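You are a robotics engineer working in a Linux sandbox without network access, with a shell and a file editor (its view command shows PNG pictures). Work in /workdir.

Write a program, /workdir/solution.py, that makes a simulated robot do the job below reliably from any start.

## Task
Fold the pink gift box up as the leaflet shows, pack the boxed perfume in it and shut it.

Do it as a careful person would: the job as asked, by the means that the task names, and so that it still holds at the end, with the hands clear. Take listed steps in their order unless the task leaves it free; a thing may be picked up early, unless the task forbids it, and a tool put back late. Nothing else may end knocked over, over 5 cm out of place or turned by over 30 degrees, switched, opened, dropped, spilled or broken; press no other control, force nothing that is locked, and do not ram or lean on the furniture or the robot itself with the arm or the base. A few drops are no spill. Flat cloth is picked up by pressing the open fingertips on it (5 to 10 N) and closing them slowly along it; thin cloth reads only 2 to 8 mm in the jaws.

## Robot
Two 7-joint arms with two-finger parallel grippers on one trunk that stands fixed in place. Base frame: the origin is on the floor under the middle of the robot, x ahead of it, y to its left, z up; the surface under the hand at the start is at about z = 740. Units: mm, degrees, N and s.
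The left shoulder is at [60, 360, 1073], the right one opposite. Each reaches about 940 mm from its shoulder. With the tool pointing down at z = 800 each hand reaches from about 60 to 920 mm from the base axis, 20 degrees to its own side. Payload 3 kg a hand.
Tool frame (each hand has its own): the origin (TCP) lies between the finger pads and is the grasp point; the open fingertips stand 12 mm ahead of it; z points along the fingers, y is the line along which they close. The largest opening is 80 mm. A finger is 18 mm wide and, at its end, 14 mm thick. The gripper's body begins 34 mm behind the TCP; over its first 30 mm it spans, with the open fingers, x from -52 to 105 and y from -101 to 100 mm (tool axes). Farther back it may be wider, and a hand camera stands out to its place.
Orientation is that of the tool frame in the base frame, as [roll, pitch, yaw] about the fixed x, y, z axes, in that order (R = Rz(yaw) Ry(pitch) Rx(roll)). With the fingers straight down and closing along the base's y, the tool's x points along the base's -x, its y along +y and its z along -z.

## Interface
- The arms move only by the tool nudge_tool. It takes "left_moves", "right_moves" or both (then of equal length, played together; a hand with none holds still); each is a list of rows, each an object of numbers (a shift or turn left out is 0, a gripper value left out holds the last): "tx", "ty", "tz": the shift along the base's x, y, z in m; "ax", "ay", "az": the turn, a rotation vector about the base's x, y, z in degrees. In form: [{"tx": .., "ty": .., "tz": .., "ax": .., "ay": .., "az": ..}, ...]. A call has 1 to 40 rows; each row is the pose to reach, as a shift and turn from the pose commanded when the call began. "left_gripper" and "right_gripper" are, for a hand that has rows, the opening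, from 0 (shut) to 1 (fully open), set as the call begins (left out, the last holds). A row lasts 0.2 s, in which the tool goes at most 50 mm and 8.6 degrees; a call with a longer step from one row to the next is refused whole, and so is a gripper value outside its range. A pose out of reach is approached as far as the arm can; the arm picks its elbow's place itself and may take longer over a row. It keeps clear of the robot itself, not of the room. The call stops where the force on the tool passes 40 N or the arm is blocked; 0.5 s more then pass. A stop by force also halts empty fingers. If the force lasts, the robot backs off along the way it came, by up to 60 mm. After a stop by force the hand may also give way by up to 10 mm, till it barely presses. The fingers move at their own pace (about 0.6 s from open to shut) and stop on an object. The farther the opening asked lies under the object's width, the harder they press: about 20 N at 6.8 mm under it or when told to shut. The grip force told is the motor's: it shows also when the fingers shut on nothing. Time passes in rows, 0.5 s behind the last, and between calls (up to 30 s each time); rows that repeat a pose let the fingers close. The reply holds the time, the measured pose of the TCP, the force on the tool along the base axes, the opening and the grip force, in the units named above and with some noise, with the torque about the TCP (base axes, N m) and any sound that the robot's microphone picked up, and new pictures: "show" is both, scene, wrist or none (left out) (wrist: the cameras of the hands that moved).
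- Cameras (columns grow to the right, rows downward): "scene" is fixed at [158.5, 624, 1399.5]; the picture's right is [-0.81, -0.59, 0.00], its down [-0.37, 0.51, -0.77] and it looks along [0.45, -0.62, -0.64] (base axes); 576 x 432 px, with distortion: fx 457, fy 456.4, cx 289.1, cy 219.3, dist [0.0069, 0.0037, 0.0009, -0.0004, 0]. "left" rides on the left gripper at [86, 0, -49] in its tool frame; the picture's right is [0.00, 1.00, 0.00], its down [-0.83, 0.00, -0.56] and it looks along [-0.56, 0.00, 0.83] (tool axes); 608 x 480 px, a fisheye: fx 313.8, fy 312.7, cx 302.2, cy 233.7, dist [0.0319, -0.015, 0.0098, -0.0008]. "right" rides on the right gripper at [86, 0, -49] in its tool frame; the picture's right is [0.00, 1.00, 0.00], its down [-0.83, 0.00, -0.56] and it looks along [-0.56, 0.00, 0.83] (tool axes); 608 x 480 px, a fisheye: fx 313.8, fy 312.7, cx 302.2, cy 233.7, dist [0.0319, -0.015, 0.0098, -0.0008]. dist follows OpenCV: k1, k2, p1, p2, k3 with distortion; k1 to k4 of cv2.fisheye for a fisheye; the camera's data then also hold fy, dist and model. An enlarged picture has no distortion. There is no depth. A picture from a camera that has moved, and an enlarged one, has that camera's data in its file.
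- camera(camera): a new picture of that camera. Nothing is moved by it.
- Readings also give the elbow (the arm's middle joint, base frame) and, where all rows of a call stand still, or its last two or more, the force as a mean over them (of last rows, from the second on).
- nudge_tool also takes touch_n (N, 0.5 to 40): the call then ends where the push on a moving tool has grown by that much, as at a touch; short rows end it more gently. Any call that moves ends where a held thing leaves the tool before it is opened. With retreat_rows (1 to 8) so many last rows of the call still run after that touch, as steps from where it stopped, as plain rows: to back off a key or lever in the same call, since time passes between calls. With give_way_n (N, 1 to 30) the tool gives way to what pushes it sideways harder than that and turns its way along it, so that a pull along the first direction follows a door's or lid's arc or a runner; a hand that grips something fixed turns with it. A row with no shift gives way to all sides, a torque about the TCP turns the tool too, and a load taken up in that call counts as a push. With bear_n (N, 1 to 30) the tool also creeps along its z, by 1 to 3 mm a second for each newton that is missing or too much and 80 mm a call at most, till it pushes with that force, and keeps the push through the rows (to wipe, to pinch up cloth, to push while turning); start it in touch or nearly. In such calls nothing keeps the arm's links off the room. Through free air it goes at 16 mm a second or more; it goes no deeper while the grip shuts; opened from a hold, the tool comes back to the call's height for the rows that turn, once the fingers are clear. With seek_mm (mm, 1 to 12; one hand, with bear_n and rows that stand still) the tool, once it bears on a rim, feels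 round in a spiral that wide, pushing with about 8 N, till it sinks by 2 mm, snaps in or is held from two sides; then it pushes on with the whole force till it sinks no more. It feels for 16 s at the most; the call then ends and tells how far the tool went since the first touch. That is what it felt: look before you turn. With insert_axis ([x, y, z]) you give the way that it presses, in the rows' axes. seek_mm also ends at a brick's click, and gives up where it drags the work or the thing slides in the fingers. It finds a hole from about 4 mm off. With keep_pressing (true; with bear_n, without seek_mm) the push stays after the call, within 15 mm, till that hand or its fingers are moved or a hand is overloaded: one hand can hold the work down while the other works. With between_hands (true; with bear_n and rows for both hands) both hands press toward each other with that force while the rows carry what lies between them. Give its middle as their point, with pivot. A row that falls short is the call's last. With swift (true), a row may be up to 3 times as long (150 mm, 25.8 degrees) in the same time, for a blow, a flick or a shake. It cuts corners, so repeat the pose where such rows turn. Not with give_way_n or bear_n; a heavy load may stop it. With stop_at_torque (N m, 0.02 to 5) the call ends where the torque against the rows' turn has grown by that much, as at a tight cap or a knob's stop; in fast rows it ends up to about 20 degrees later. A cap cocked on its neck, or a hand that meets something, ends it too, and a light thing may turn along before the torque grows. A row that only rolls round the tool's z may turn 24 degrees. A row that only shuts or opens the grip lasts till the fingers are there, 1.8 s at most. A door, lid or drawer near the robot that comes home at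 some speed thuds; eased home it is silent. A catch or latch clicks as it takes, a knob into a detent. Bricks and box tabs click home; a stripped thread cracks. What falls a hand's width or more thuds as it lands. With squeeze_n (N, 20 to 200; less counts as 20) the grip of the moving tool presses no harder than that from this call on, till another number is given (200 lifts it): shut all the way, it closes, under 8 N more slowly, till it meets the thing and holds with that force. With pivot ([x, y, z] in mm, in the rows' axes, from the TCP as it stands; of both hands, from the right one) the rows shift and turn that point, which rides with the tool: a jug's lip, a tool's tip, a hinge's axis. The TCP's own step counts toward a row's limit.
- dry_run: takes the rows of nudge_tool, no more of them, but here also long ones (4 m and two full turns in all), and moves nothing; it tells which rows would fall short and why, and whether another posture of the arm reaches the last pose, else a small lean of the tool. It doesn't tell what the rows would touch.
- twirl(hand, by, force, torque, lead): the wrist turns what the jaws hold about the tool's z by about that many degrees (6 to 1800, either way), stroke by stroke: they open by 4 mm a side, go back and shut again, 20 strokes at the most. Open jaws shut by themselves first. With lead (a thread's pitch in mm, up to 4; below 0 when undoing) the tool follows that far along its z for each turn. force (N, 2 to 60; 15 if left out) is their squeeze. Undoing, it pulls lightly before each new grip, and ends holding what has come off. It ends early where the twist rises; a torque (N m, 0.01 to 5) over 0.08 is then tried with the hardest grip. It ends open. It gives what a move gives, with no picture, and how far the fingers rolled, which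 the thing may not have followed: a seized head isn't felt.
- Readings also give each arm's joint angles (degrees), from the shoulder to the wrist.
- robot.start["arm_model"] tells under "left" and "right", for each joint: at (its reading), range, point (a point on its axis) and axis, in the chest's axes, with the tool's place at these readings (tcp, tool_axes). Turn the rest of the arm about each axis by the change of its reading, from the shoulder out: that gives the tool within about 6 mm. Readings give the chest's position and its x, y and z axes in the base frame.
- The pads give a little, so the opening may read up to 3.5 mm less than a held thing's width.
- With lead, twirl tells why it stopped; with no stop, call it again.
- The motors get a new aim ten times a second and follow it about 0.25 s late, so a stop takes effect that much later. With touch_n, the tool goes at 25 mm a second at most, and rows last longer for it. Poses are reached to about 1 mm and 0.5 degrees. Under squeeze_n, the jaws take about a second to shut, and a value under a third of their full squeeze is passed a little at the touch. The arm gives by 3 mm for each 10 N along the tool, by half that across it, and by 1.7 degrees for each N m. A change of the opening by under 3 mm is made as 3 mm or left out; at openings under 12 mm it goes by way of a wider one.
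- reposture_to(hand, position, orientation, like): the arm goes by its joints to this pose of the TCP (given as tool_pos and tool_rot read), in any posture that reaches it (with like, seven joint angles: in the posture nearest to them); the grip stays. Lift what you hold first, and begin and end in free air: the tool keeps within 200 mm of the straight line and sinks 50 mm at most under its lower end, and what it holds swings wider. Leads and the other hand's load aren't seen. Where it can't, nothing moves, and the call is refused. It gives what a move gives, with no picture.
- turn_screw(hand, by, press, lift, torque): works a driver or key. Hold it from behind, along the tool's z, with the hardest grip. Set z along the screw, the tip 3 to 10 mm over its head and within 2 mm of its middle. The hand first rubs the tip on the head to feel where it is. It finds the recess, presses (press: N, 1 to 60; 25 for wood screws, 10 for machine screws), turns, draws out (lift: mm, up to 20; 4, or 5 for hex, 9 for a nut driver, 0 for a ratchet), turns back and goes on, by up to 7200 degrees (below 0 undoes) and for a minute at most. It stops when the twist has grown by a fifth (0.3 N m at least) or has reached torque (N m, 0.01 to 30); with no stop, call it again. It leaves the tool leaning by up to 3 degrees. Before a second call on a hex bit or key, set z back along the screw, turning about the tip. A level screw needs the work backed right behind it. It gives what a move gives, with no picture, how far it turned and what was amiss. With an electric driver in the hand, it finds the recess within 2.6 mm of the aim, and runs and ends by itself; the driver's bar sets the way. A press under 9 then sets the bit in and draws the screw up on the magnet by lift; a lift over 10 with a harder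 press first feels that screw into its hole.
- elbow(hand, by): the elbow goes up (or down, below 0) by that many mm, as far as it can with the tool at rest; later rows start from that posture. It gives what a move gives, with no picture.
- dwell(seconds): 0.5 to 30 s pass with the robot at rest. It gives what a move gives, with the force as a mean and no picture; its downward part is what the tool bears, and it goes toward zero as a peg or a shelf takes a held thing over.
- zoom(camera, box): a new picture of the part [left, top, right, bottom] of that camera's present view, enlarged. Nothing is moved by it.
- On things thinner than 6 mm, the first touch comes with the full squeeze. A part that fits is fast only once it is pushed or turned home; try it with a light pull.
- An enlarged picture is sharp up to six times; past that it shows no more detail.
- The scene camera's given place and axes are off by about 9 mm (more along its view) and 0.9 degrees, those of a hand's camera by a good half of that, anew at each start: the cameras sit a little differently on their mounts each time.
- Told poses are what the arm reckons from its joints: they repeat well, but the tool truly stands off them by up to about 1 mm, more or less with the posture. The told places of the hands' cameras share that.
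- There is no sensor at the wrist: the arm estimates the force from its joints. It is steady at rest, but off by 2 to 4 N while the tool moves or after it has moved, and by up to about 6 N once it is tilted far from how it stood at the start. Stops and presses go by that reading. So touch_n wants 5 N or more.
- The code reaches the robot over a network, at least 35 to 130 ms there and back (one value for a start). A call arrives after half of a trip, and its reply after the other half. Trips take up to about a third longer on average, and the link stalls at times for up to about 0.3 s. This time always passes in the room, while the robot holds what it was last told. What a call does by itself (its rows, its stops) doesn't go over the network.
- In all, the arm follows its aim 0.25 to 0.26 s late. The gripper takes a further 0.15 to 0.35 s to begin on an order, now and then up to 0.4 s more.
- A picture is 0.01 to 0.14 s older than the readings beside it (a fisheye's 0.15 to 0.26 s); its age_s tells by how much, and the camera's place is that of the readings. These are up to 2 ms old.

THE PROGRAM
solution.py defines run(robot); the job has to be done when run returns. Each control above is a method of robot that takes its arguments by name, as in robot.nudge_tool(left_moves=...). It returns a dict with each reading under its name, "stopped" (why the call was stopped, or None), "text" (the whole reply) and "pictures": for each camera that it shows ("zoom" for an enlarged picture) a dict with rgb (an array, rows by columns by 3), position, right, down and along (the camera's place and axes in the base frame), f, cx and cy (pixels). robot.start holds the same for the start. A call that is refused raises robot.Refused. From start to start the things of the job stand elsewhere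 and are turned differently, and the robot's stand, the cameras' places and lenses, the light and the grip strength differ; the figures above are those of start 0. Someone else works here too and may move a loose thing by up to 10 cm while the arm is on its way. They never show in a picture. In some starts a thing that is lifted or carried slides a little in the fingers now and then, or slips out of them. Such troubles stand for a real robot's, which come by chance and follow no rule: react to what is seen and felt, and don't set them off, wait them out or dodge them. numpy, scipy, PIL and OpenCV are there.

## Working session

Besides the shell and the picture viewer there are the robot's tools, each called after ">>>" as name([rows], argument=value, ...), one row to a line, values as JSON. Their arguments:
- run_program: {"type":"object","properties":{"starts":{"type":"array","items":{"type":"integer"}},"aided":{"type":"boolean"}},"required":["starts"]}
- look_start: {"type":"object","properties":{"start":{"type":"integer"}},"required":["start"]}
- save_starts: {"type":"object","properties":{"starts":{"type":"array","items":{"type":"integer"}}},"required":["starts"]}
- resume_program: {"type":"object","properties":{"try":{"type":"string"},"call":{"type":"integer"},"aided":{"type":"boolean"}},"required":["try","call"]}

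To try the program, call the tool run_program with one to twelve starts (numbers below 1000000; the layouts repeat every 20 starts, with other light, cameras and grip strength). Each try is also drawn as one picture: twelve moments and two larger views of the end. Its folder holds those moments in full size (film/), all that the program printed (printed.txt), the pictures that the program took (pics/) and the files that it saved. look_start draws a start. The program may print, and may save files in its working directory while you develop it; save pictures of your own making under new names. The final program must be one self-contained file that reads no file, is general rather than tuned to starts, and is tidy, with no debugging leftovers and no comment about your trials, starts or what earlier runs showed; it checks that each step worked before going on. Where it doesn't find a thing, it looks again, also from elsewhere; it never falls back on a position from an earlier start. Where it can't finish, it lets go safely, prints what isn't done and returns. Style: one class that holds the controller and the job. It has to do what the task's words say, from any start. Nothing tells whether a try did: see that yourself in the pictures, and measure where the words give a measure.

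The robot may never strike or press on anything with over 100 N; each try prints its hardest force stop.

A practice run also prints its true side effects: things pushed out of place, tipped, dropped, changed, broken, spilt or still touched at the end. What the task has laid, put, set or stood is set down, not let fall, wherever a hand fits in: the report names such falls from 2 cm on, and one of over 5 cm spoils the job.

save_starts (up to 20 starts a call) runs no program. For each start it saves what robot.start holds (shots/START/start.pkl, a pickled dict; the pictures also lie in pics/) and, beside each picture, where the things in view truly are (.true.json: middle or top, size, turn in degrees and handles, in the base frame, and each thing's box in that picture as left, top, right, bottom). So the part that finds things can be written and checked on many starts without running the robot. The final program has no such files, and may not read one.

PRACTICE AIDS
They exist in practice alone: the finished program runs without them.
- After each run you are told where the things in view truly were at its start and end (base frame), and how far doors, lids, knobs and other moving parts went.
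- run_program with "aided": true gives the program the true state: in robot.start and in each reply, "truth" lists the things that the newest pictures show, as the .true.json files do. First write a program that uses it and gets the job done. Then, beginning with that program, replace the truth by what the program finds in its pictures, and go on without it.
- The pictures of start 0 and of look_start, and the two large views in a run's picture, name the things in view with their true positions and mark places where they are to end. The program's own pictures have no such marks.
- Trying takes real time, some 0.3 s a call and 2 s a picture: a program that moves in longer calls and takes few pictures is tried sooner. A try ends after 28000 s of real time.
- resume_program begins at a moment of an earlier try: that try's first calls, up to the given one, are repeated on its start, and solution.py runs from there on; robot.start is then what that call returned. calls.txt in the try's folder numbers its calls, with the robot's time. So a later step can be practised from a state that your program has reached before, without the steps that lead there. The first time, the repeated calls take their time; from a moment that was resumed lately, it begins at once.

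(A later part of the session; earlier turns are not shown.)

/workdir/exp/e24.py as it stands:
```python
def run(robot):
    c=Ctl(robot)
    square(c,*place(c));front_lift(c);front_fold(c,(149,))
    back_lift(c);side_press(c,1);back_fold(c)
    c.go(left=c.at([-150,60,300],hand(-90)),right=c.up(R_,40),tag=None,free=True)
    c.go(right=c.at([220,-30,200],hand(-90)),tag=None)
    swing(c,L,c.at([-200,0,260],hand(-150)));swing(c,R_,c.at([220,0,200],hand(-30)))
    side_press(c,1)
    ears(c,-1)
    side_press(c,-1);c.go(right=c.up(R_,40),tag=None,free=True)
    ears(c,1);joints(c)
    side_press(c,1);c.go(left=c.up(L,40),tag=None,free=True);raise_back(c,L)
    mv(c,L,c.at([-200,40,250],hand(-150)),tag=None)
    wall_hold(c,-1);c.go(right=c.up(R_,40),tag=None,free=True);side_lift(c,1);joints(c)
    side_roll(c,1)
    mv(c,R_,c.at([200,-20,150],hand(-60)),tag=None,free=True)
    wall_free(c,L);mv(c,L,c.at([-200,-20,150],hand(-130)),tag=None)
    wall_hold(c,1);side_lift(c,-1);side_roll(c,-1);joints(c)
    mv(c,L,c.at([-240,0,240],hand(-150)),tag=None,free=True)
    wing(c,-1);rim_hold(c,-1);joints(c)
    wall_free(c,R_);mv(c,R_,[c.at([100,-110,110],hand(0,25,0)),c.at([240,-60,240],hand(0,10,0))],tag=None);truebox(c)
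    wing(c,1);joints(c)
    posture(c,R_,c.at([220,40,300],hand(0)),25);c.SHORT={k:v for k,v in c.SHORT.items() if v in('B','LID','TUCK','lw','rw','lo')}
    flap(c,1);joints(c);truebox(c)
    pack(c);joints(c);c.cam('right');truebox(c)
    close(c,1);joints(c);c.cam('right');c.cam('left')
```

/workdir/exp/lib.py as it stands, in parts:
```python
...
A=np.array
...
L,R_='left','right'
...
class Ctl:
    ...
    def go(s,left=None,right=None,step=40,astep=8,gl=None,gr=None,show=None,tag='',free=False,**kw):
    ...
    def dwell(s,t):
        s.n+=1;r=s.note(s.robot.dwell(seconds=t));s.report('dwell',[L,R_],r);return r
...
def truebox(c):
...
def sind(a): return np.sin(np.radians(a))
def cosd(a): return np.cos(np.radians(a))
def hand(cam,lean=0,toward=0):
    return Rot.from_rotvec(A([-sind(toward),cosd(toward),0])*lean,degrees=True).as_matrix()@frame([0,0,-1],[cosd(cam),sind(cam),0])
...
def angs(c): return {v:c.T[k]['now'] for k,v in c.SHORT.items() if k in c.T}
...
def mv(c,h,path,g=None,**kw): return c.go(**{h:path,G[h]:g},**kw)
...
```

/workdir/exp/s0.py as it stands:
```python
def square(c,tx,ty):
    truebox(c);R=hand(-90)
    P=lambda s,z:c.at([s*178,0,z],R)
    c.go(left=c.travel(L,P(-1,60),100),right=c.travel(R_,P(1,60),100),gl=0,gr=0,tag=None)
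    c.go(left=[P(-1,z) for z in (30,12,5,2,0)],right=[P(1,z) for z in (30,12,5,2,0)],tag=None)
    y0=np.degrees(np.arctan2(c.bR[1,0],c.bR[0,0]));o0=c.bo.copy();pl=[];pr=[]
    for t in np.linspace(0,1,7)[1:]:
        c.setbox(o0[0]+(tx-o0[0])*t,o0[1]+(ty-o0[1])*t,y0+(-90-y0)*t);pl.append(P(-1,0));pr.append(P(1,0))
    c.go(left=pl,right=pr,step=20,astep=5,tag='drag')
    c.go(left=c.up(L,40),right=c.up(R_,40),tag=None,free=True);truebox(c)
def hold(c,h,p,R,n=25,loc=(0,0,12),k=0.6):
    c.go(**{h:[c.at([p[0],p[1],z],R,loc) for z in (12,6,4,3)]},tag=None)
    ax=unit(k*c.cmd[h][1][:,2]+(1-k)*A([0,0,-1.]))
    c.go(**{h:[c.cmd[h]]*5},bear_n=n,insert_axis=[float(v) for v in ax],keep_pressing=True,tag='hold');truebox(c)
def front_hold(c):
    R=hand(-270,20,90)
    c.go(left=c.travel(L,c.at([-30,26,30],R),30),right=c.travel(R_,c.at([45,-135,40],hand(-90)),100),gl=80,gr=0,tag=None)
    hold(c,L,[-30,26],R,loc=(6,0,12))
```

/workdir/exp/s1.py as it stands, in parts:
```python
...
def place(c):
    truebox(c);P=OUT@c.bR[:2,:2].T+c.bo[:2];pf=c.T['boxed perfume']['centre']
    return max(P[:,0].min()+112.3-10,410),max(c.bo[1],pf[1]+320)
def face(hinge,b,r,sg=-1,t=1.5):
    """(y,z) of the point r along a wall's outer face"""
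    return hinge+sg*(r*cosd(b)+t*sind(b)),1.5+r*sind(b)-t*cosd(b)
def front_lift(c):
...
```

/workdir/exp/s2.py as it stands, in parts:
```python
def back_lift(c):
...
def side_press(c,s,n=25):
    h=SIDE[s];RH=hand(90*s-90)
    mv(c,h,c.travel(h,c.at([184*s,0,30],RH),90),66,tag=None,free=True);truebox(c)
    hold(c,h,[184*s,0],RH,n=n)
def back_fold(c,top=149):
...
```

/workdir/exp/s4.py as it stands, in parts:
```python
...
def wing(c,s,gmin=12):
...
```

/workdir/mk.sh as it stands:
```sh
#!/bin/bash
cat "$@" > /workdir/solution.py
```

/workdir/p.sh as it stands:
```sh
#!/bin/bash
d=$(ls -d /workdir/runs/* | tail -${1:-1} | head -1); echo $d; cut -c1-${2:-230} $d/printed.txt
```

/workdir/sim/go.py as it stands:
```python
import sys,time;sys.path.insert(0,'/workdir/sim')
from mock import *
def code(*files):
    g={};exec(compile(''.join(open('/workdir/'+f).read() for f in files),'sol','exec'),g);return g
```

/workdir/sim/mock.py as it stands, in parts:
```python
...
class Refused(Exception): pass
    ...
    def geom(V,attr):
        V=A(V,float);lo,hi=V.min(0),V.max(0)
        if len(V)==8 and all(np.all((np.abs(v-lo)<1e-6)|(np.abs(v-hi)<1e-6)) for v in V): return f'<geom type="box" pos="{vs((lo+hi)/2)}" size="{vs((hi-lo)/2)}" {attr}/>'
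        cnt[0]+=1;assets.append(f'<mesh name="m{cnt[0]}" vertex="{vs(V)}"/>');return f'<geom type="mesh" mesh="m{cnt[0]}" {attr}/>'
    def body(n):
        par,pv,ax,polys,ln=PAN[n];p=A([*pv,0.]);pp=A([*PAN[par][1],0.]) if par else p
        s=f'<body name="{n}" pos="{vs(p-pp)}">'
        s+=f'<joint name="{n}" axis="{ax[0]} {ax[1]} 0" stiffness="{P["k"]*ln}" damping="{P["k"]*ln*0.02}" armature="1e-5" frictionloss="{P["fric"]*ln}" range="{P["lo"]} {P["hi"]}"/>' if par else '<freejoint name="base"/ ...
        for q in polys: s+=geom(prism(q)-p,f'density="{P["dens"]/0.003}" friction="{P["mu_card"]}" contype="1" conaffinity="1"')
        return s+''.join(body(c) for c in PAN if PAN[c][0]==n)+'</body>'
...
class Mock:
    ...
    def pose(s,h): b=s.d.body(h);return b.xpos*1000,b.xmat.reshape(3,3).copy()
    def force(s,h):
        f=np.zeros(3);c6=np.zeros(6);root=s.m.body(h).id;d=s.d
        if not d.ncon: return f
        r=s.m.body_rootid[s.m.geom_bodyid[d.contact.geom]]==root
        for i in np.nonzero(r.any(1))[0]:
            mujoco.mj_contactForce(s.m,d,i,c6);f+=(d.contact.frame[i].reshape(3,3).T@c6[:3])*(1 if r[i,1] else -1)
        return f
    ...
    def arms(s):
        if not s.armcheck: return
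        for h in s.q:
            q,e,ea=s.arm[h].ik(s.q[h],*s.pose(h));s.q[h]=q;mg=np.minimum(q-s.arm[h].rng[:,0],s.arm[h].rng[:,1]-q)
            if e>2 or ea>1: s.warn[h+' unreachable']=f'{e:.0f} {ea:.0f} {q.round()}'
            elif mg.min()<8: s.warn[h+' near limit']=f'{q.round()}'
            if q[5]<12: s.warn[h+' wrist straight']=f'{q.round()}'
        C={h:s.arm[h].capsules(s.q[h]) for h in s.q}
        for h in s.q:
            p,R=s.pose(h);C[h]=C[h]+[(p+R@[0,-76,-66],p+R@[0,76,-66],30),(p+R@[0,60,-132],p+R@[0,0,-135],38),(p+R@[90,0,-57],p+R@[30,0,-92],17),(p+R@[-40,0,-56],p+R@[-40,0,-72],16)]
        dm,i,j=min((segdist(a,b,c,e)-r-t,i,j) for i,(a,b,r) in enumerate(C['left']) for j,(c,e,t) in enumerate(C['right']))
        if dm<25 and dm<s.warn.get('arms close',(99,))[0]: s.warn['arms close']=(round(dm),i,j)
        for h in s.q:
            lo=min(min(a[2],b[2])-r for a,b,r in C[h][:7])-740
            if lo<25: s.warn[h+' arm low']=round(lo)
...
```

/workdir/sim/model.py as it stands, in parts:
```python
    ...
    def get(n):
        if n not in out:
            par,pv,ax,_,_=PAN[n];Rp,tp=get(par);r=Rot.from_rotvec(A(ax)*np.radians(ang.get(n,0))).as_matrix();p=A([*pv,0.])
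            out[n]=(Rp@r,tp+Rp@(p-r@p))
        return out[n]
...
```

```bash
cd /workdir && cat > exp/s5.py <<'E'
def far_lift(c,y0,top,hy):
    R=hand(-90);r=232-y0
    P=lambda x,a:c.at([x,y0+r*cosd(a),0.6+r*sind(a)],R,(0,(13.5+15)*np.sign(R[0,1]),12))
    c.go(left=c.travel(L,P(-80,8),90),right=c.travel(R_,c.at([10,hy,30],R),70),gl=30,gr=80,tag=None,free=True)
    hold(c,R_,[10,hy],R,n=26)
    c.go(left=[P(-78,3),P(-77,0.6),P(-76,0)]+[P(-66,0)]*3,tag='pre')
    c.go(left=[P(-66,a) for a in (1,2.5,5,8,12,16,20)],tag='lift')
    c.go(left=[P(-66,a) for a in np.arange(24,top+1,4)],tag='lift');c.dwell(2);c.dwell(2)
    c.go(left=[P(-66,a) for a in np.linspace(top,top*0.5,6)]+[P(-95,top*0.5)],tag='off',free=True)
    c.go(right=[c.up(R_,z) for z in (8,12,16,20,25,30,50,70)],tag='free',free=True);print(truebox(c))
def front_fold(c,top=149):
    R=hand(-90);b0=angs(c)['F']
    def Q(b,dy=0):
        y,z=face(-54,b,58.3 if b<90 else 48);return c.at([5,y-dy,max(z-(10.3 if b<90 else 0),5)],R,(-8.7,0,12))
    p=Q(b0-5,10)
    mv(c,L,c.travel(L,(p[0]+A([0,0,40]),p[1]),90)+[p],50,tag='before',free=True)
    c.go(left=[Q(b) for b in np.linspace(b0-5,90,10)],tag='90');c.go(left=[Q(b) for b in np.linspace(96,top,9)],tag='over');c.dwell(5)
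    c.go(left=[Q(b) for b in np.linspace(top,65,6)]+[(Q(65)[0]+A([0,0,60]),Q(65)[1])],tag='off',free=True);print(truebox(c))
E
python - <<'E'
s=open('/workdir/exp/e24.py').read()
s=s.replace('front_lift(c);front_fold(c,(149,))','far_lift(c,-54,68,-82)').replace('back_lift(c);side_press(c,1);back_fold(c)','far_lift(c,54,84,-34);side_press(c,1);front_fold(c);back_fold(c)\n    if min(angs(c)["F"],angs(c)["B"])<70 or not c.robot.start["pictures"]: return')
open('/workdir/exp/e24.py','w').write(s)
E
cat > /tmp/t2.py <<'E'
import sys;sys.path.insert(0,'/workdir/sim')
from go import *
m=Mock(0,mu_finger=0.6,lo=-130)
g=code('exp/lib.py','exp/s0.py','exp/s1.py','exp/s2.py','exp/s3.py','exp/s4.py','exp/s5.py','exp/e24.py');g['run'](m)
pickle.dump((m.frames,m.arm),open('/tmp/fr.pkl','wb'))
E
time python /tmp/t2.py | cut -c1-190; grep -n "def back_lift" -A12 runs/021_start0/solution.py | head -5;  cut -c1-170 runs/021_start0/printed.txt | head -8
```

```text
    !! {'left wrist straight': '[  3.  25.   1. 145.  -2.  10.  16.]'}
[3] drag t=6 L p=-178,-1,15 e=0.2,-0.8,3.0 F=1,-3,10 o=0 R p=178,1,15 e=-0.1,1.2,3.0 F=-0,4,10 o=-0 |  | 511,155,741 -89 0
[7] hold t=12 R p=10,-82,15 e=0.0,0.0,0.0 F=0,-0,26 o=80 |  | 511,155,741 -89 0
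[8] pre t=14 L p=-96,233,13 e=-1.2,0.5,0.0 F=-4,2,0 o=29 |  | 511,153,742 -90 0
[9] lift t=16 L p=-95,215,110 e=-0.6,-0.1,-0.3 F=-2,-0,-1 o=30 | F=12 B=9 LID=6 lfe=1 rfe=1 ro=1 | 510,152,753 -90 12
[10] lift t=20 L p=-96,53,277 e=-1.4,0.3,-0.3 F=-5,1,-1 o=29 | F=54 B=15 LID=8 TUCK=2 lfe=1 rfe=1 lw=-1 rw=-1 | 489,152,785 -90 54
[11] dwell t=22 L p=-96,53,278 e=-1.4,0.3,-0.0 F=-5,1,-0 o=29 R p=11,-81,15 e=0.7,0.9,0.1 F=3,3,26 o=80 | F=54 B=15 LID=8 TUCK=2 lfe=1 rfe=1 lw=-1 rw=-1 | 489,152,786 -90 54
[12] dwell t=24 L p=-96,53,278 e=-1.4,0.3,0.1 F=-5,1,0 o=29 R p=11,-81,15 e=0.8,1.0,0.1 F=3,3,26 o=80 | F=54 B=15 LID=8 TUCK=2 lfe=1 rfe=1 rbe=1 lw=-1 rw=-1 | 489,152,786 -90 54
[13] off t=26 L p=-123,183,173 e=0.0,0.0,0.0 F=0,0,0 o=30 | F=15 LID=-1 TUCK=1 lfe=1 rfe=1 rbe=1 lw=-1 | 510,152,756 -90 15
[14] free t=28 R p=10,-82,78 e=-0.0,0.0,-7.4 F=0,0,0 o=80 | F=19 LID=-1 TUCK=1 lfe=1 rfe=1 rbe=1 | 509,153,742 -89 0
[509.3 153.4 -89.4]
[17] hold t=33 R p=10,-34,15 e=0.0,0.0,0.0 F=-0,-0,26 o=80 | F=19 B=1 LID=-1 TUCK=1 lfe=1 rfe=1 rbe=1 | 509,153,741 -89 0
[18] pre t=34 L p=-100,232,13 e=0.0,0.0,0.0 F=-0,0,0 o=30 STOP stopped in row 5 (right hand): the force on the tool passed its limit at 40 N | F=20 B=1 LID=-1 TUCK=1 lfe=1 rfe=1 rbe=1 | 509,
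[19] lift t=36 L p=-94,221,73 e=0.1,-0.0,-0.0 F=0,0,0 o=30 | F=20 B=1 LID=-1 TUCK=1 lfe=1 rfe=1 rbe=1 | 509,153,742 -91 0
[20] lift t=40 L p=-94,73,190 e=0.1,-0.0,-0.0 F=0,0,0 o=30 | F=20 B=1 LID=-1 TUCK=1 lfe=1 rfe=1 rbe=1 | 509,153,742 -91 0
[21] dwell t=42 L p=-94,73,190 e=0.1,-0.0,-0.0 F=0,0,0 o=30 R p=10,-34,15 e=0.1,-0.1,0.0 F=0,-0,0 o=80 | F=20 B=1 LID=-1 TUCK=1 lfe=1 rfe=1 rbe=1 | 509,153,742 -91 0
[22] dwell t=44 L p=-94,73,190 e=0.1,-0.0,-0.0 F=0,0,0 o=30 R p=10,-34,15 e=0.1,-0.1,0.0 F=0,-0,0 o=80 | F=20 B=1 LID=-1 TUCK=1 lfe=1 rfe=1 rbe=1 | 509,153,742 -91 0
[23] off t=46 L p=-123,186,132 e=0.1,-0.0,-0.0 F=0,0,0 o=30 | F=20 B=1 LID=-1 TUCK=1 lfe=1 rfe=1 rbe=1 | 509,153,742 -91 0
[24] free t=48 R p=10,-34,85 e=0.1,-0.1,0.0 F=0,0,0 o=80 | F=20 B=1 LID=-1 TUCK=1 lfe=1 rfe=1 rbe=1 | 509,153,742 -91 0
[508.7 152.8 -90.6]
[27] hold t=55 R p=184,-0,15 e=0.0,0.0,0.0 F=-0,-0,25 o=66 | F=20 B=1 LID=-1 TUCK=1 lfe=1 rfe=1 rbe=1 | 509,153,742 -91 0
    !! {'left wrist straight': '[ 24.  19.   5. 156. -19.   5.  47.]'}
[28] before t=58 L p=5,-129,17 e=-0.0,-0.0,0.0 F=0,0,0 o=50 | F=20 B=1 LID=-1 TUCK=1 lfe=1 rfe=1 rbe=1 | 509,153,742 -91 0
[29] 90 t=61 L p=4,-66,62 e=-0.5,-1.5,0.4 F=-2,-5,1 o=50 | F=86 B=1 LID=-1 TUCK=1 lfe=1 rfe=1 rbe=1 | 511,153,742 -91 0
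  OFF left [-3.8  0.6  9.1] 1 
[30] over t=63 L p=4,-26,49 e=-0.5,-3.8,9.1 F=-2,-12,33 o=50 | F=134 B=1 LID=-1 TUCK=1 lfe=-3 rfe=-3 lbe=1 rbe=1 lt=1 lw=1 | 512,153,741 -92 0
[31] dwell t=68 L p=4,-25,48 e=-1.3,-3.1,9.0 F=-5,-11,31 o=50 R p=183,0,15 e=-1.1,0.0,-0.0 F=-4,-0,25 o=65 | F=134 B=1 TUCK=1 lfe=-3 rfe=-3 lbe=1 lt=1 li=1 lw=1 | 513,154,741 -92 0
[32] off t=71 L p=5,-89,115 e=-0.0,0.0,-0.0 F=0,0,0 o=50 | F=78 TUCK=1 lbe=1 lt=1 li=1 lw=1 | 514,154,742 -92 0
[513.6 153.8 -92.2]
[33] behind t=74 L p=-10,287,12 e=0.0,0.0,0.0 F=0,0,0 o=-0 STOP stopped in row 13 (left hand): the force on the tool passed its limit at 40 N | F=78 TUCK=1 lbe=1 lt=1 li=1 lw=1 | 514,154,742
[34] push t=75 L p=-10,287,12 e=0.0,0.0,0.0 F=0,-0,0 o=-0 STOP stopped in row 1 (left hand): the force on the tool passed its limit at 40 N | F=78 TUCK=1 lbe=1 lt=1 li=1 lw=1 | 514,154,742 -
[35] down t=80 L p=-10,36,43 e=-0.0,-0.0,-0.0 F=0,0,0 o=-0 | F=78 TUCK=1 lbe=1 lt=1 li=1 lw=1 | 514,154,742 -92 0
[36] over t=82 L p=-10,27,33 e=-0.0,0.0,-0.0 F=0,0,0 o=-0 | F=78 TUCK=1 lbe=1 lt=1 li=1 lw=1 | 514,154,742 -92 0
[37] dwell t=87 L p=-10,27,33 e=-0.0,0.0,-0.0 F=0,0,0 o=0 R p=184,0,15 e=-0.9,0.5,0.1 F=0,0,0 o=66 | F=78 TUCK=1 lbe=1 lt=1 li=1 lw=1 | 514,154,742 -92 0
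[38] off t=89 L p=-10,122,205 e=-0.0,-0.0,-0.0 F=0,0,0 o=0 | F=78 TUCK=1 lbe=1 lt=1 li=1 lw=1 | 514,154,742 -92 0
[514.  153.7 -92. ]
194:def back_lift(c):
195-    RH=hand(-90,20,-90);R=hand(-90)
196-    P=lambda x,a:c.at([x,54+178*cosd(a),0.6+178*sind(a)],R,(0,(13.5+15)*np.sign(R[0,1]),12))
197-    c.go(left=c.up(L,60),right=c.up(R_,80),tag=None,free=True);truebox(c)
198-    c.go(left=c.travel(L,P(-80,8),90),gl=30,tag=None,free=True)
  OFF left [ -3.3   0.  -10.9] 0 
[6] hold t=63 R p=23,1,17 e=0.0,0.0,0.0 F=9,-9,26 o=80 | F=84 lfe=-8 rfe=-8 | 521,156,741 -86 0
[7] pre t=64 L p=-99,233,14 e=-4.1,1.0,1.3 F=-6,4,0 o=29 | F=84 lfe=-8 rfe=-8 | 522,156,741 -87 0
[8] lift t=66 L p=-97,221,73 e=-2.8,-0.2,-0.8 F=-4,2,0 o=29 | F=84 B=14 LID=10 TUCK=-1 lfe=-8 rfe=-8 | 523,156,741 -87 0
[9] lift t=68 L p=-95,-1,182 e=-0.4,-0.2,0.6 F=1,1,0 o=30 | F=84 B=44 lfe=-8 rfe=-8 lo=1 | 524,156,741 -88 0
[10] dwell t=70 L p=-95,-2,182 e=-0.7,-1.1,0.6 F=1,1,0 o=30 R p=25,1,17 e=0.1,1.4,0.0 F=6,-5,27 o=80 | F=84 B=41 lfe=-8 rfe=-8 lo=1 | 524,156,741 -88 0
[11] off t=72 L p=-130,120,178 e=-1.1,-0.5,0.7 F=0,2,1 o=30 | F=84 B=41 TUCK=-3 lfe=-8 rfe=-8 lo=1 | 524,156,741 -88 0
[523.9 155.6 -87.7]
real	0m39.404s
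user	0m39.245s
sys	0m0.159s
```

```bash
cd /workdir && python - <<'E'
s=open('sim/mock.py').read()
s=s.replace("    def force(s,h):\n","""    def contacts(s,lim=3):
        m,d=s.m,s.d;c6=np.zeros(6);o={}
        for i,g in enumerate(d.contact.geom):
            mujoco.mj_contactForce(m,d,i,c6);k=' / '.join(m.geom(j).name or m.body(m.geom_bodyid[j]).name for j in g);o[k]=o.get(k,0)+c6[0]
        return {k:round(v) for k,v in o.items() if v>lim}
    def force(s,h):
        i=s.m.body(h+'_t').mocapid[0];v=s.d.joint(h).qvel[:3]
        f=s.cforce(h);g=3500*(s.d.body(h).xpos-s.d.mocap_pos[i])+150*v
        return f if np.linalg.norm(f)<=np.linalg.norm(g) else g
    def cforce(s,h):
""")
s=s.replace("            if q[5]<12: s.warn[h+' wrist straight']=f'{q.round()}'\n","")
open('sim/mock.py','w').write(s)
E
cat > /tmp/t2.py <<'E'
import sys;sys.path.insert(0,'/workdir/sim')
from go import *
m=Mock(0,mu_finger=0.6,lo=-130)
dw=m.dwell
def d2(seconds):
    r=dw(seconds);print(m.contacts());return r
m.dwell=d2
g=code('exp/lib.py','exp/s0.py','exp/s1.py','exp/s2.py','exp/s3.py','exp/s4.py','exp/s5.py','exp/e24.py');g['run'](m)
pickle.dump((m.frames,m.arm),open('/tmp/fr.pkl','wb'))
E
sed -i 's/far_lift(c,-54,68,-82)/far_lift(c,-54,76,-84)/' exp/e24.py; sed -i 's/R,n=26)/R,n=22)/' exp/s5.py; time python /tmp/t2.py | cut -c1-190 | tail -27
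```

```text
[19] lift t=37 L p=-94,221,73 e=0.0,0.0,-0.0 F=0,0,0 o=30 | F=1 lfe=1 rfe=1 rw=1 | 510,151,741 -91 0
[20] lift t=41 L p=-94,73,190 e=0.0,0.0,-0.0 F=0,0,0 o=30 | F=1 lfe=1 rfe=1 rw=1 | 510,151,741 -91 0
{'table / base': 22, 'table / front wall': 4, 'base / right pad1': 7, 'base / right tip1': 7, 'base / right pad-1': 7, 'base / right tip-1': 7}
[21] dwell t=43 L p=-94,73,190 e=0.0,0.0,-0.0 F=0,0,0 o=30 R p=10,-34,15 e=-0.1,-0.2,-0.0 F=-0,-0,25 o=80 | F=1 lfe=1 rfe=1 rw=1 | 510,151,741 -91 0
{'table / base': 22, 'table / front wall': 4, 'base / right pad1': 7, 'base / right tip1': 7, 'base / right pad-1': 6, 'base / right tip-1': 8}
[22] dwell t=45 L p=-94,73,190 e=0.0,0.0,-0.0 F=0,0,0 o=30 R p=10,-34,15 e=-0.1,-0.2,-0.0 F=-0,-0,25 o=80 | F=1 lfe=1 rfe=1 rw=1 | 510,151,741 -91 0
[23] off t=47 L p=-123,186,132 e=0.0,0.0,-0.0 F=0,0,0 o=30 | F=1 lfe=1 rfe=1 rw=1 | 510,151,741 -91 0
[24] free t=49 R p=10,-34,79 e=-0.0,-0.1,-6.3 F=0,0,0 o=80 | F=1 lfe=1 rfe=1 rw=1 | 510,151,741 -91 0
[510.1 151.3 -90.8]
[27] hold t=56 R p=184,0,15 e=0.0,0.0,0.0 F=0,0,25 o=66 | F=1 lfe=1 rfe=1 rw=1 | 510,151,741 -91 0
[28] before t=59 L p=5,-131,17 e=-0.0,-0.0,0.0 F=0,0,0 o=50 | F=1 lfe=1 rfe=1 rw=1 | 510,151,741 -91 0
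[29] 90 t=62 L p=5,-64,61 e=-0.0,-0.0,-0.0 F=0,0,0 o=50 | F=1 lfe=1 rfe=1 lo=1 rw=1 | 510,151,741 -91 0
    !! {'arms close': (24, 7, 10)}
[30] over t=64 L p=5,-22,40 e=-0.0,-0.0,-0.0 F=0,0,0 o=50 | F=1 lfe=1 rfe=1 lo=1 rw=1 | 510,151,741 -91 0
{'table / right wall top': 6, 'table / right inner wall': 17, 'right inner wall / right tip1': 6, 'right pad1 / right inner wall': 6, 'right inner wall / right tip-1': 6, 'right pad-1 / righ
[31] dwell t=69 L p=5,-22,40 e=-0.0,0.0,-0.0 F=0,0,0 o=50 R p=184,0,15 e=0.1,0.0,-0.0 F=1,0,25 o=66 | F=1 lfe=1 rfe=1 lo=1 rw=1 | 510,151,741 -91 0
    !! {'arms close': (23, 7, 10)}
[32] off t=71 L p=5,-89,115 e=-0.0,0.0,-0.0 F=0,0,0 o=50 | F=1 lfe=1 rfe=1 lo=1 rw=1 | 510,151,741 -91 0
[510.1 151.1 -90.7]
[33] behind t=75 L p=-10,287,12 e=0.0,0.0,0.0 F=-0,0,0 o=-0 STOP stopped in row 13 (left hand): the force on the tool passed its limit at 40 N | F=1 lfe=1 rfe=1 lo=1 rw=1 | 510,151,741 -91 0
[34] push t=75 L p=-10,287,12 e=0.0,0.0,0.0 F=-0,-0,0 o=-0 STOP stopped in row 1 (left hand): the force on the tool passed its limit at 40 N | F=1 lfe=1 rfe=1 lo=1 rw=1 | 510,151,741 -91 0
[35] down t=81 L p=-10,36,43 e=0.0,-0.0,-0.0 F=0,0,0 o=0 | F=1 lfe=1 rfe=1 rw=1 | 510,151,741 -91 0
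[36] over t=83 L p=-10,27,33 e=0.0,0.0,-0.0 F=0,0,0 o=0 | F=1 lfe=1 rfe=1 rw=1 | 510,151,741 -91 0
{}
[37] dwell t=88 L p=-10,27,33 e=0.0,0.0,-0.0 F=0,0,0 o=-0 R p=184,0,15 e=0.1,0.0,0.1 F=0,0,0 o=66 | F=1 lfe=1 rfe=1 rw=1 | 510,151,741 -91 0
[38] off t=90 L p=-10,122,205 e=0.0,-0.0,-0.0 F=0,0,0 o=-0 | F=1 lfe=1 rfe=1 rw=1 | 510,151,741 -91 0
[510.1 151.1 -90.7]
real	0m50.933s
user	0m51.080s
sys	0m0.033s
```

```bash
cd /workdir && sed -i 's/R,n=22)/R,n=26)/' exp/s5.py && cat > exp/e25.py <<'E'
def run(robot):
    c=Ctl(robot)
    square(c,*place(c));far_lift(c,-54,76,-84);far_lift(c,54,84,-34)
    if min(angs(c)["F"],angs(c)["B"])<15: return
    side_press(c,1);front_fold(c);back_fold(c)
E
./mk.sh exp/lib.py exp/s0.py exp/s1.py exp/s2.py exp/s3.py exp/s4.py exp/s5.py exp/e25.py; (python /tmp/t2.py > /tmp/t2.out 2>&1 &)
```

```text
(no output)
```

>>> run_program(starts=[0], aided=true)

```text
start 0: the program ran to its end; ended at 53 s after 24 calls; force stops 0; side effects: none; picture: runs/035_start0/film.png
truly, at the start (base frame, mm): pink gift box middle [532.0, 153.0, 741.0], turned -80.0 degrees; boxed perfume middle [581.0, -165.0, 756.0], turned 160.0 degrees; pink gift box inside top [536.0, 154.0, 743.0], turned -80.0 degrees; pink gift box left wall top middle [505.0, 301.0, 741.0], turned to 0.0 degrees (shut 90.0, open 0.0); pink gift box left outer wall middle [511.0, 269.0, 741.0], turned to -0.0 degrees (shut 90.0, open 0.0); pink gift box left front ear middle [432.0, 245.0, 741.0], turned to -0.0 degrees (shut 90.0, open 0.0); pink gift box left inner wall middle [499.0, 332.0, 741.0], turned to 0.0 degrees (shut 90.0, open 0.0); pink gift box left back ear middle [593.0, 275.0, 741.0], turned to 0.0 degrees (shut 90.0, open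 0.0); pink gift box front wall middle [451.0, 138.0, 741.0], turned to 0.0 degrees (shut 90.0, open 0.0); pink gift box back wall middle [614.0, 168.0, 741.0], turned to -0.0 degrees (shut 90.0, open 0.0); pink gift box left lid wing middle [677.0, 280.0, 741.0], turned to 0.0 degrees (shut 90.0, open 0.0); pink gift box lid middle [694.0, 183.0, 741.0], turned to -0.0 degrees (shut 90.0, open 0.0); pink gift box right front ear middle [472.0, 32.0, 741.0], turned to -0.0 degrees (shut 90.0, open 0.0); pink gift box right outer wall middle [553.0, 38.0, 741.0], turned to -0.0 degrees (shut 90.0, open 0.0); pink gift box right back ear middle [632.0, 61.0, 741.0], turned to 0.0 degrees (shut 90.0, open 0.0); pink gift box right wall top middle [559.0, 6.0, 741.0], turned to 0.0 degrees (shut 90.0, open 0.0)
truly, at the end (base frame, mm): pink gift box middle [513.0, 153.0, 741.0], turned -89.0 degrees; boxed perfume middle [581.0, -165.0, 756.0], turned 160.0 degrees; pink gift box inside top [517.0, 153.0, 743.0], turned -89.0 degrees; pink gift box front wall middle [434.0, 151.0, 755.0], turned to 29.1 degrees (shut 90.0, open 0.0); pink gift box right front ear middle [437.0, 43.0, 755.0], turned to 0.2 degrees (shut 90.0, open 0.0); pink gift box right outer wall middle [515.0, 35.0, 742.0], turned to 0.6 degrees (shut 90.0, open 0.0); pink gift box left lid wing middle [676.0, 254.0, 742.0], turned to -0.1 degrees (shut 90.0, open 0.0); pink gift box back wall middle [596.0, 154.0, 742.0], turned to 0.5 degrees (shut 90.0, open 0.0); pink gift box left front ear middle [433.0, 260.0, 755.0], turned to 0.0 degrees (shut 90.0, open 0.0); pink gift box left outer wall middle [511.0, 270.0, 742.0], turned to 0.4 degrees (shut 90.0, open 0.0); pink gift box right wall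 top middle [515.0, 3.0, 742.0], turned to -0.0 degrees (shut 90.0, open 0.0); pink gift box left back ear middle [593.0, 263.0, 742.0], turned to -0.0 degrees (shut 90.0, open 0.0); pink gift box right back ear middle [596.0, 46.0, 742.0], turned to -0.0 degrees (shut 90.0, open 0.0); pink gift box left wall top middle [510.0, 303.0, 742.0], turned to -0.1 degrees (shut 90.0, open 0.0); pink gift box lid middle [677.0, 156.0, 742.0], turned to -0.7 degrees (shut 90.0, open 0.0); pink gift box right inner wall middle [516.0, -29.0, 743.0], turned to 0.0 degrees (shut 90.0, open 0.0)
truly, parts that move: pink gift box left wall top turns from 90 (shut) to 0 (open) degrees: 0 at the start, -0.1 to 0 on the way, -0.1 at the end; pink gift box left outer wall turns from 90 (shut) to 0 (open) degrees: -0 at the start, -0 to 3.2 on the way, 0.4 at the end; pink gift box left front ear turns from 90 (shut) to 0 (open) degrees: -0 at the start, -0 to -0 on the way, 0 at the end; pink gift box left inner wall turns from 90 (shut) to 0 (open) degrees: 0 at the start, 0 to 0.1 on the way, 0.1 at the end; pink gift box left back ear turns from 90 (shut) to 0 (open) degrees: 0 at the start, 0 to 0 on the way, -0 at the end; pink gift box front wall turns from 90 (shut) to 0 (open) degrees: 0 at the start, 0 to 68.2 on the way, 29.1 at the end; pink gift box back wall turns from 90 (shut) to 0 (open) degrees: -0 at the start, -0.5 to 14.2 on the way, 0.5 at the end; pink gift box left lid wing turns from 90 (shut) to 0 (open) degrees: 0 at the start, -0.1 to 0 on the way, -0.1 at the end
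[3] drag t=6 L p=-178,0,15 e=0.5,0.4,3.2 F=1,-1,8 o=0 R p=178,1,15 e=-0.4,1.2,3.2 F=2,2,7 o=0 |  | 515,155,742 -88 0
[7] hold t=12 R p=9,-84,15 e=0.0,0.0,0.0 F=6,-8,26 o=80 |  | 515,155,742 -88 0
[8] pre t=14 L p=-97,233,13 e=-2.3,0.7,0.7 F=-4,3,-1 o=29 |  | 516,154,742 -89 0
[9] lift t=16 L p=-96,214,109 e=-1.2,-0.7,-1.1 F=-1,0,-1 o=29 | F=14 B=8 LID=5 lo=1 ro=2 | 515,154,755 -89 14
[10] lift t=20 L p=-97,15,290 e=-2.4,-0.1,-0.0 F=-6,3,0 o=28 | F=68 B=8 LID=5 TUCK=-4 lo=1 ro=2 | 483,153,792 -89 68
[11] dwell t=22 L p=-97,15,290 e=-2.3,-0.2,-0.0 F=-7,2,1 o=28 R p=10,-82,15 e=0.3,1.8,0.3 F=6,-6,27 o=80 | F=68 B=8 LID=5 TUCK=-4 lo=1 ro=2 | 483,153,792 -89 68
[12] dwell t=25 L p=-97,15,290 e=-2.3,-0.1,-0.0 F=-7,3,1 o=28 R p=10,-82,15 e=0.3,1.8,0.3 F=6,-6,27 o=80 | F=68 B=8 LID=5 TUCK=-4 lo=1 ro=2 | 483,152,792 -89 68
[13] off t=28 L p=-123,171,189 e=0.5,0.0,-0.1 F=1,-0,-1 o=30 | F=20 TUCK=1 lo=3 ro=3 | 515,153,760 -89 20
  OFF right [ -0.6  -1.4 -13.3] 0 
[14] free t=30 R p=11,-84,72 e=1.4,-0.7,-13.3 F=0,-2,-2 o=80 | F=29 lo=1 ro=1 | 511,154,742 -88 0
[511.3 153.7 -88. ]
[17] hold t=35 R p=10,-33,15 e=0.0,0.0,0.0 F=9,-8,25 o=80 | F=29 TUCK=1 lo=1 ro=1 | 512,154,741 -88 0
[18] pre t=37 L p=-97,233,14 e=-2.4,1.1,1.1 F=-4,4,1 o=29 | F=29 TUCK=1 ro=1 | 513,153,741 -89 0
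[19] lift t=39 L p=-95,221,74 e=-0.4,-0.1,0.4 F=-2,2,-2 o=29 | F=29 B=14 LID=10 ro=1 | 514,153,742 -89 0
[20] lift t=44 L p=-93,72,188 e=1.4,-0.1,-1.3 F=1,-0,0 o=30 | F=29 LID=-1 ro=1 | 514,153,741 -89 0
[21] dwell t=46 L p=-93,73,189 e=1.4,-0.0,-1.0 F=1,-0,0 o=30 R p=10,-32,15 e=-0.2,1.7,0.1 F=6,-5,26 o=80 | F=29 LID=-1 ro=1 | 514,153,741 -89 0
[22] dwell t=49 L p=-93,73,189 e=1.4,-0.0,-1.0 F=1,-0,0 o=30 R p=9,-32,15 e=-0.3,1.7,0.1 F=6,-5,26 o=80 | F=29 LID=-1 ro=1 | 514,153,741 -89 0
[23] off t=51 L p=-122,186,131 e=1.2,-0.3,-0.4 F=1,2,2 o=30 | F=29 LID=-1 ro=1 | 514,153,741 -89 0
  OFF right [ -0.2  -0.8 -12.7] 0 
[24] free t=53 R p=11,-34,72 e=0.8,-0.2,-12.7 F=0,-0,-0 o=80 | F=29 LID=-1 ro=1 | 513,153,741 -89 0
[512.9 153.  -89.1]
```

```bash
cd /workdir && ./p.sh 1 180 | head -9
```

```text
/workdir/runs/035_start0
[3] drag t=6 L p=-178,0,15 e=0.5,0.4,3.2 F=1,-1,8 o=0 R p=178,1,15 e=-0.4,1.2,3.2 F=2,2,7 o=0 |  | 515,155,742 -88 0
[7] hold t=12 R p=9,-84,15 e=0.0,0.0,0.0 F=6,-8,26 o=80 |  | 515,155,742 -88 0
[8] pre t=14 L p=-97,233,13 e=-2.3,0.7,0.7 F=-4,3,-1 o=29 |  | 516,154,742 -89 0
[9] lift t=16 L p=-96,214,109 e=-1.2,-0.7,-1.1 F=-1,0,-1 o=29 | F=14 B=8 LID=5 lo=1 ro=2 | 515,154,755 -89 14
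[10] lift t=20 L p=-97,15,290 e=-2.4,-0.1,-0.0 F=-6,3,0 o=28 | F=68 B=8 LID=5 TUCK=-4 lo=1 ro=2 | 483,153,792 -89 68
[11] dwell t=22 L p=-97,15,290 e=-2.3,-0.2,-0.0 F=-7,2,1 o=28 R p=10,-82,15 e=0.3,1.8,0.3 F=6,-6,27 o=80 | F=68 B=8 LID=5 TUCK=-4 lo=1 ro=2 | 483,153,792 -89 68
[12] dwell t=25 L p=-97,15,290 e=-2.3,-0.1,-0.0 F=-7,3,1 o=28 R p=10,-82,15 e=0.3,1.8,0.3 F=6,-6,27 o=80 | F=68 B=8 LID=5 TUCK=-4 lo=1 ro=2 | 483,152,792 -89 68
[13] off t=28 L p=-123,171,189 e=0.5,0.0,-0.1 F=1,-0,-1 o=30 | F=20 TUCK=1 lo=3 ro=3 | 515,153,760 -89 20
```

```bash
cd /workdir && python - <<'E'
s=open('exp/s5.py').read()
s=s.replace("""+[P(-66,0)]*3,tag='pre')
    c.go(left=[P(-66,a) for a in (1,2.5,5,8,12,16,20)],tag='lift')
    c.go(left=[P(-66,a) for a in np.arange(24,top+1,4)],tag='lift');c.dwell(2);c.dwell(2)
    c.go(left=[P(-66,a) for a in np.linspace(top,top*0.5,6)]""","""+[P(-64,0)]*3,tag='pre')
    X=lambda a:np.interp(a,[0,20,45,80],[-64,-59,-58,-61])
    c.go(left=[P(X(a),a) for a in (1,2.5,5,8,12,16,20)],tag='lift')
    c.go(left=[P(X(a),a) for a in np.linspace(25,45,5)],tag='lift')
    c.go(left=[P(X(a),a) for a in np.linspace(50,top,7)],tag='lift');c.dwell(3)
    c.go(left=[P(X(a),a) for a in np.linspace(top,top*0.5,6)]""")
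open('exp/s5.py','w').write(s)
s=open('exp/e24.py').read()
s=s.replace("far_lift(c,54,84,-34);side_press","far_lift(c,54,84,-34)\n    if min(angs(c)['F'],angs(c)['B'])<15: return\n    side_press")
s=s.replace("    wing(c,-1);rim_hold","    if min(angs(c)[k] for k in('lo','li'))<80: return\n    wing(c,-1);rim_hold")
open('exp/e24.py','w').write(s)
E
./mk.sh exp/lib.py exp/s0.py exp/s1.py exp/s2.py exp/s3.py exp/s4.py exp/s5.py exp/e24.py; cut -c1-170 /tmp/t2.out | head -14
```

```text
[3] drag t=6 L p=-178,-1,15 e=0.2,-0.8,3.0 F=1,-3,10 o=0 R p=178,1,15 e=-0.1,1.2,3.0 F=-0,4,10 o=-0 |  | 511,155,741 -89 0
[7] hold t=12 R p=10,-84,15 e=0.0,0.0,0.0 F=0,-0,26 o=80 |  | 511,155,741 -89 0
[8] pre t=14 L p=-96,233,13 e=-1.2,0.5,0.1 F=-4,2,0 o=29 |  | 511,153,742 -90 0
[9] lift t=16 L p=-94,215,110 e=0.0,0.0,-0.0 F=0,0,0 o=30 | lfe=1 rfe=1 lw=1 rw=1 | 511,153,742 -90 0
[10] lift t=20 L p=-94,15,290 e=0.0,0.0,-0.0 F=0,0,0 o=30 | lfe=1 rfe=1 lw=1 rw=1 | 511,153,742 -90 0
{'table / base': 8, 'table / front wall': 14, 'front wall / right pad1': 6, 'front wall / right tip1': 7, 'front wall / right pad-1': 6, 'front wall / right tip-1': 7}
[11] dwell t=22 L p=-94,15,290 e=0.0,0.0,0.0 F=0,0,0 o=30 R p=10,-84,15 e=0.4,-0.1,-0.0 F=2,-0,26 o=80 | lfe=1 rfe=1 lw=1 rw=1 | 511,153,742 -90 0
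{'table / base': 8, 'table / front wall': 14, 'front wall / right pad1': 7, 'front wall / right tip1': 7, 'front wall / right pad-1': 6, 'front wall / right tip-1': 6}
[12] dwell t=24 L p=-94,15,290 e=0.0,0.0,0.0 F=0,0,0 o=30 R p=10,-84,15 e=0.4,-0.1,-0.0 F=2,-0,26 o=80 | lfe=1 rfe=1 lw=1 rw=1 | 511,153,742 -90 0
[13] off t=26 L p=-123,171,189 e=0.0,0.0,0.0 F=0,0,0 o=30 | lfe=1 rfe=1 lw=1 rw=1 | 511,153,742 -90 0
[14] free t=28 R p=10,-84,78 e=-0.0,0.0,-7.4 F=0,0,0 o=80 | rfe=1 lw=1 rw=1 | 511,153,742 -90 0
[511.  152.7 -89.6]
[17] hold t=33 R p=10,-34,15 e=0.0,0.0,0.0 F=-0,0,26 o=80 | rfe=1 lw=1 rw=1 | 511,153,741 -90 0
[18] pre t=35 L p=-96,232,13 e=-1.5,0.5,0.1 F=-5,2,0 o=29 | rfe=1 lw=1 rw=1 | 511,152,741 -90 0
```

>>> run_program(starts=[0], aided=true)

```text
start 0: the program ran to its end; ended at 49 s after 24 calls; force stops 1, the hardest at 40 N; side effects: none; picture: runs/036_start0/film.png
truly, at the start (base frame, mm): pink gift box middle [532.0, 153.0, 741.0], turned -80.0 degrees; boxed perfume middle [581.0, -165.0, 756.0], turned 160.0 degrees; pink gift box inside top [536.0, 154.0, 743.0], turned -80.0 degrees; pink gift box left wall top middle [505.0, 301.0, 741.0], turned to 0.0 degrees (shut 90.0, open 0.0); pink gift box left outer wall middle [511.0, 269.0, 741.0], turned to -0.0 degrees (shut 90.0, open 0.0); pink gift box left front ear middle [432.0, 245.0, 741.0], turned to -0.0 degrees (shut 90.0, open 0.0); pink gift box left inner wall middle [499.0, 332.0, 741.0], turned to 0.0 degrees (shut 90.0, open 0.0); pink gift box left back ear middle [593.0, 275.0, 741.0], turned to 0.0 degrees (shut 90.0, open 0.0); pink gift box front wall middle [451.0, 138.0, 741.0], turned to 0.0 degrees (shut 90.0, open 0.0); pink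 gift box back wall middle [614.0, 168.0, 741.0], turned to -0.0 degrees (shut 90.0, open 0.0); pink gift box left lid wing middle [677.0, 280.0, 741.0], turned to 0.0 degrees (shut 90.0, open 0.0); pink gift box lid middle [694.0, 183.0, 741.0], turned to -0.0 degrees (shut 90.0, open 0.0); pink gift box right front ear middle [472.0, 32.0, 741.0], turned to -0.0 degrees (shut 90.0, open 0.0); pink gift box right outer wall middle [553.0, 38.0, 741.0], turned to -0.0 degrees (shut 90.0, open 0.0); pink gift box right back ear middle [632.0, 61.0, 741.0], turned to 0.0 degrees (shut 90.0, open 0.0); pink gift box right wall top middle [559.0, 6.0, 741.0], turned to 0.0 degrees (shut 90.0, open 0.0)
truly, at the end (base frame, mm): pink gift box middle [516.0, 151.0, 742.0], turned -90.0 degrees; boxed perfume middle [581.0, -165.0, 756.0], turned 160.0 degrees; pink gift box inside top [520.0, 151.0, 743.0], turned -90.0 degrees; pink gift box front wall middle [437.0, 151.0, 755.0], turned to 28.4 degrees (shut 90.0, open 0.0); pink gift box right front ear middle [437.0, 43.0, 755.0], turned to 0.6 degrees (shut 90.0, open 0.0); pink gift box left lid wing middle [682.0, 248.0, 742.0], turned to 0.0 degrees (shut 90.0, open 0.0); pink gift box right outer wall middle [515.0, 33.0, 742.0], turned to 0.6 degrees (shut 90.0, open 0.0); pink gift box back wall middle [599.0, 150.0, 742.0], turned to -0.0 degrees (shut 90.0, open 0.0); pink gift box left front ear middle [438.0, 260.0, 755.0], turned to 0.0 degrees (shut 90.0, open 0.0); pink gift box left outer wall middle [517.0, 268.0, 742.0], turned to 0.4 degrees (shut 90.0, open 0.0); pink gift box left back ear middle [598.0, 259.0, 742.0], turned to 0.0 degrees (shut 90.0, open 0.0); pink gift box right wall top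 middle [515.0, 1.0, 742.0], turned to -0.0 degrees (shut 90.0, open 0.0); pink gift box right back ear middle [597.0, 41.0, 742.0], turned to 0.0 degrees (shut 90.0, open 0.0); pink gift box left wall top middle [517.0, 301.0, 742.0], turned to -0.1 degrees (shut 90.0, open 0.0); pink gift box lid middle [680.0, 149.0, 742.0], turned to 0.2 degrees (shut 90.0, open 0.0); pink gift box right inner wall middle [514.0, -31.0, 742.0], turned to 0.0 degrees (shut 90.0, open 0.0)
truly, parts that move: pink gift box left wall top turns from 90 (shut) to 0 (open) degrees: 0 at the start, -0.1 to 0 on the way, -0.1 at the end; pink gift box left outer wall turns from 90 (shut) to 0 (open) degrees: -0 at the start, -0 to 2.8 on the way, 0.4 at the end; pink gift box left front ear turns from 90 (shut) to 0 (open) degrees: -0 at the start, -0 to -0 on the way, 0 at the end; pink gift box left inner wall turns from 90 (shut) to 0 (open) degrees: 0 at the start, 0 to 0.1 on the way, 0 at the end; pink gift box left back ear turns from 90 (shut) to 0 (open) degrees: 0 at the start, 0 to 0 on the way, 0 at the end; pink gift box front wall turns from 90 (shut) to 0 (open) degrees: 0 at the start, 0 to 68.4 on the way, 28.4 at the end; pink gift box back wall turns from 90 (shut) to 0 (open) degrees: -0 at the start, -0.6 to 9.5 on the way, -0 at the end; pink gift box left lid wing turns from 90 (shut) to 0 (open) degrees: 0 at the start, 0 to 0 on the way, 0 at the end
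[3] drag t=6 L p=-177,0,15 e=0.8,0.1,3.1 F=1,-1,8 o=0 R p=178,1,15 e=0.1,1.2,2.9 F=2,2,7 o=0 |  | 516,155,742 -87 0
[7] hold t=13 R p=9,-83,15 e=0.0,0.0,0.0 F=9,-9,28 o=80 |  | 516,155,742 -87 0
[8] pre t=15 L p=-95,234,14 e=-2.3,1.7,1.5 F=-5,4,-0 o=29 |  | 518,153,742 -88 0
[9] lift t=16 L p=-90,216,110 e=-2.1,0.8,-0.0 F=-3,2,-1 o=29 | F=13 B=8 LID=6 TUCK=-1 lo=1 ro=2 | 517,151,754 -89 13
[10] lift t=18 L p=-88,149,214 e=-1.9,1.1,-0.8 F=-5,2,0 o=29 | F=40 B=8 LID=4 TUCK=-7 lo=2 ro=2 | 507,150,777 -90 41
[11] lift t=20 L p=-91,16,289 e=-2.3,0.8,-1.5 F=-5,2,-2 o=28 | F=68 B=10 LID=4 TUCK=-5 rfe=1 lo=1 ro=2 | 486,149,793 -91 69
[12] dwell t=24 L p=-91,16,289 e=-2.2,0.6,-1.4 F=-5,2,-2 o=28 R p=10,-80,16 e=0.4,2.8,0.9 F=7,-3,26 o=80 | F=68 B=9 LID=4 TUCK=-4 rfe=1 lo=1 ro=2 | 486,149,793 -91 69
[13] off t=26 L p=-123,171,189 e=0.8,0.1,0.3 F=1,-0,0 o=30 | F=19 B=-1 TUCK=1 rfe=1 lo=3 ro=3 | 518,150,759 -91 19
  OFF right [ -0.4  -0.7 -13.8] 0 
[14] free t=28 R p=10,-84,71 e=0.7,-0.4,-13.8 F=0,-0,-2 o=80 | F=28 rfe=1 lo=1 ro=1 | 514,151,742 -89 0
[513.8 150.6 -88.7]
[17] hold t=34 R p=9,-33,15 e=0.0,0.0,0.0 F=6,-9,27 o=80 | F=28 TUCK=1 rfe=1 lo=1 ro=1 | 514,152,741 -89 0
[18] pre t=36 L p=-98,234,13 e=0.0,0.0,0.0 F=1,1,0 o=30 STOP stopped in row 6 (right hand): the force on the tool passed its limit at 40 N (the readings are from after the | F=28 TUCK=1 rfe=1 ro=1 | 515,151,742 -90 0
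[19] lift t=38 L p=-88,221,73 e=-0.8,-0.5,-0.3 F=0,2,-1 o=30 | F=28 TUCK=1 rfe=1 ro=1 | 515,150,742 -90 0
[20] lift t=39 L p=-88,179,139 e=-1.2,-0.7,0.3 F=0,1,-0 o=30 | F=28 rfe=1 ro=1 | 515,150,742 -90 0
[21] lift t=41 L p=-90,72,189 e=-0.5,-0.9,-0.7 F=1,1,-0 o=30 | F=28 rfe=1 ro=1 | 516,150,742 -90 0
[22] dwell t=45 L p=-90,72,190 e=-0.8,-0.5,0.2 F=1,0,0 o=30 R p=10,-33,15 e=0.1,0.2,0.2 F=-1,-2,1 o=80 | F=28 rfe=1 ro=1 | 516,150,742 -90 0
[23] off t=46 L p=-123,186,131 e=0.3,-0.3,-0.5 F=1,1,1 o=30 | F=28 rfe=1 ro=1 | 516,151,742 -90 0
[24] free t=49 R p=10,-32,85 e=0.2,0.7,-0.2 F=-0,-2,-1 o=80 | F=28 rfe=1 ro=1 | 516,151,742 -90 0
[516.  150.6 -90.5]
```

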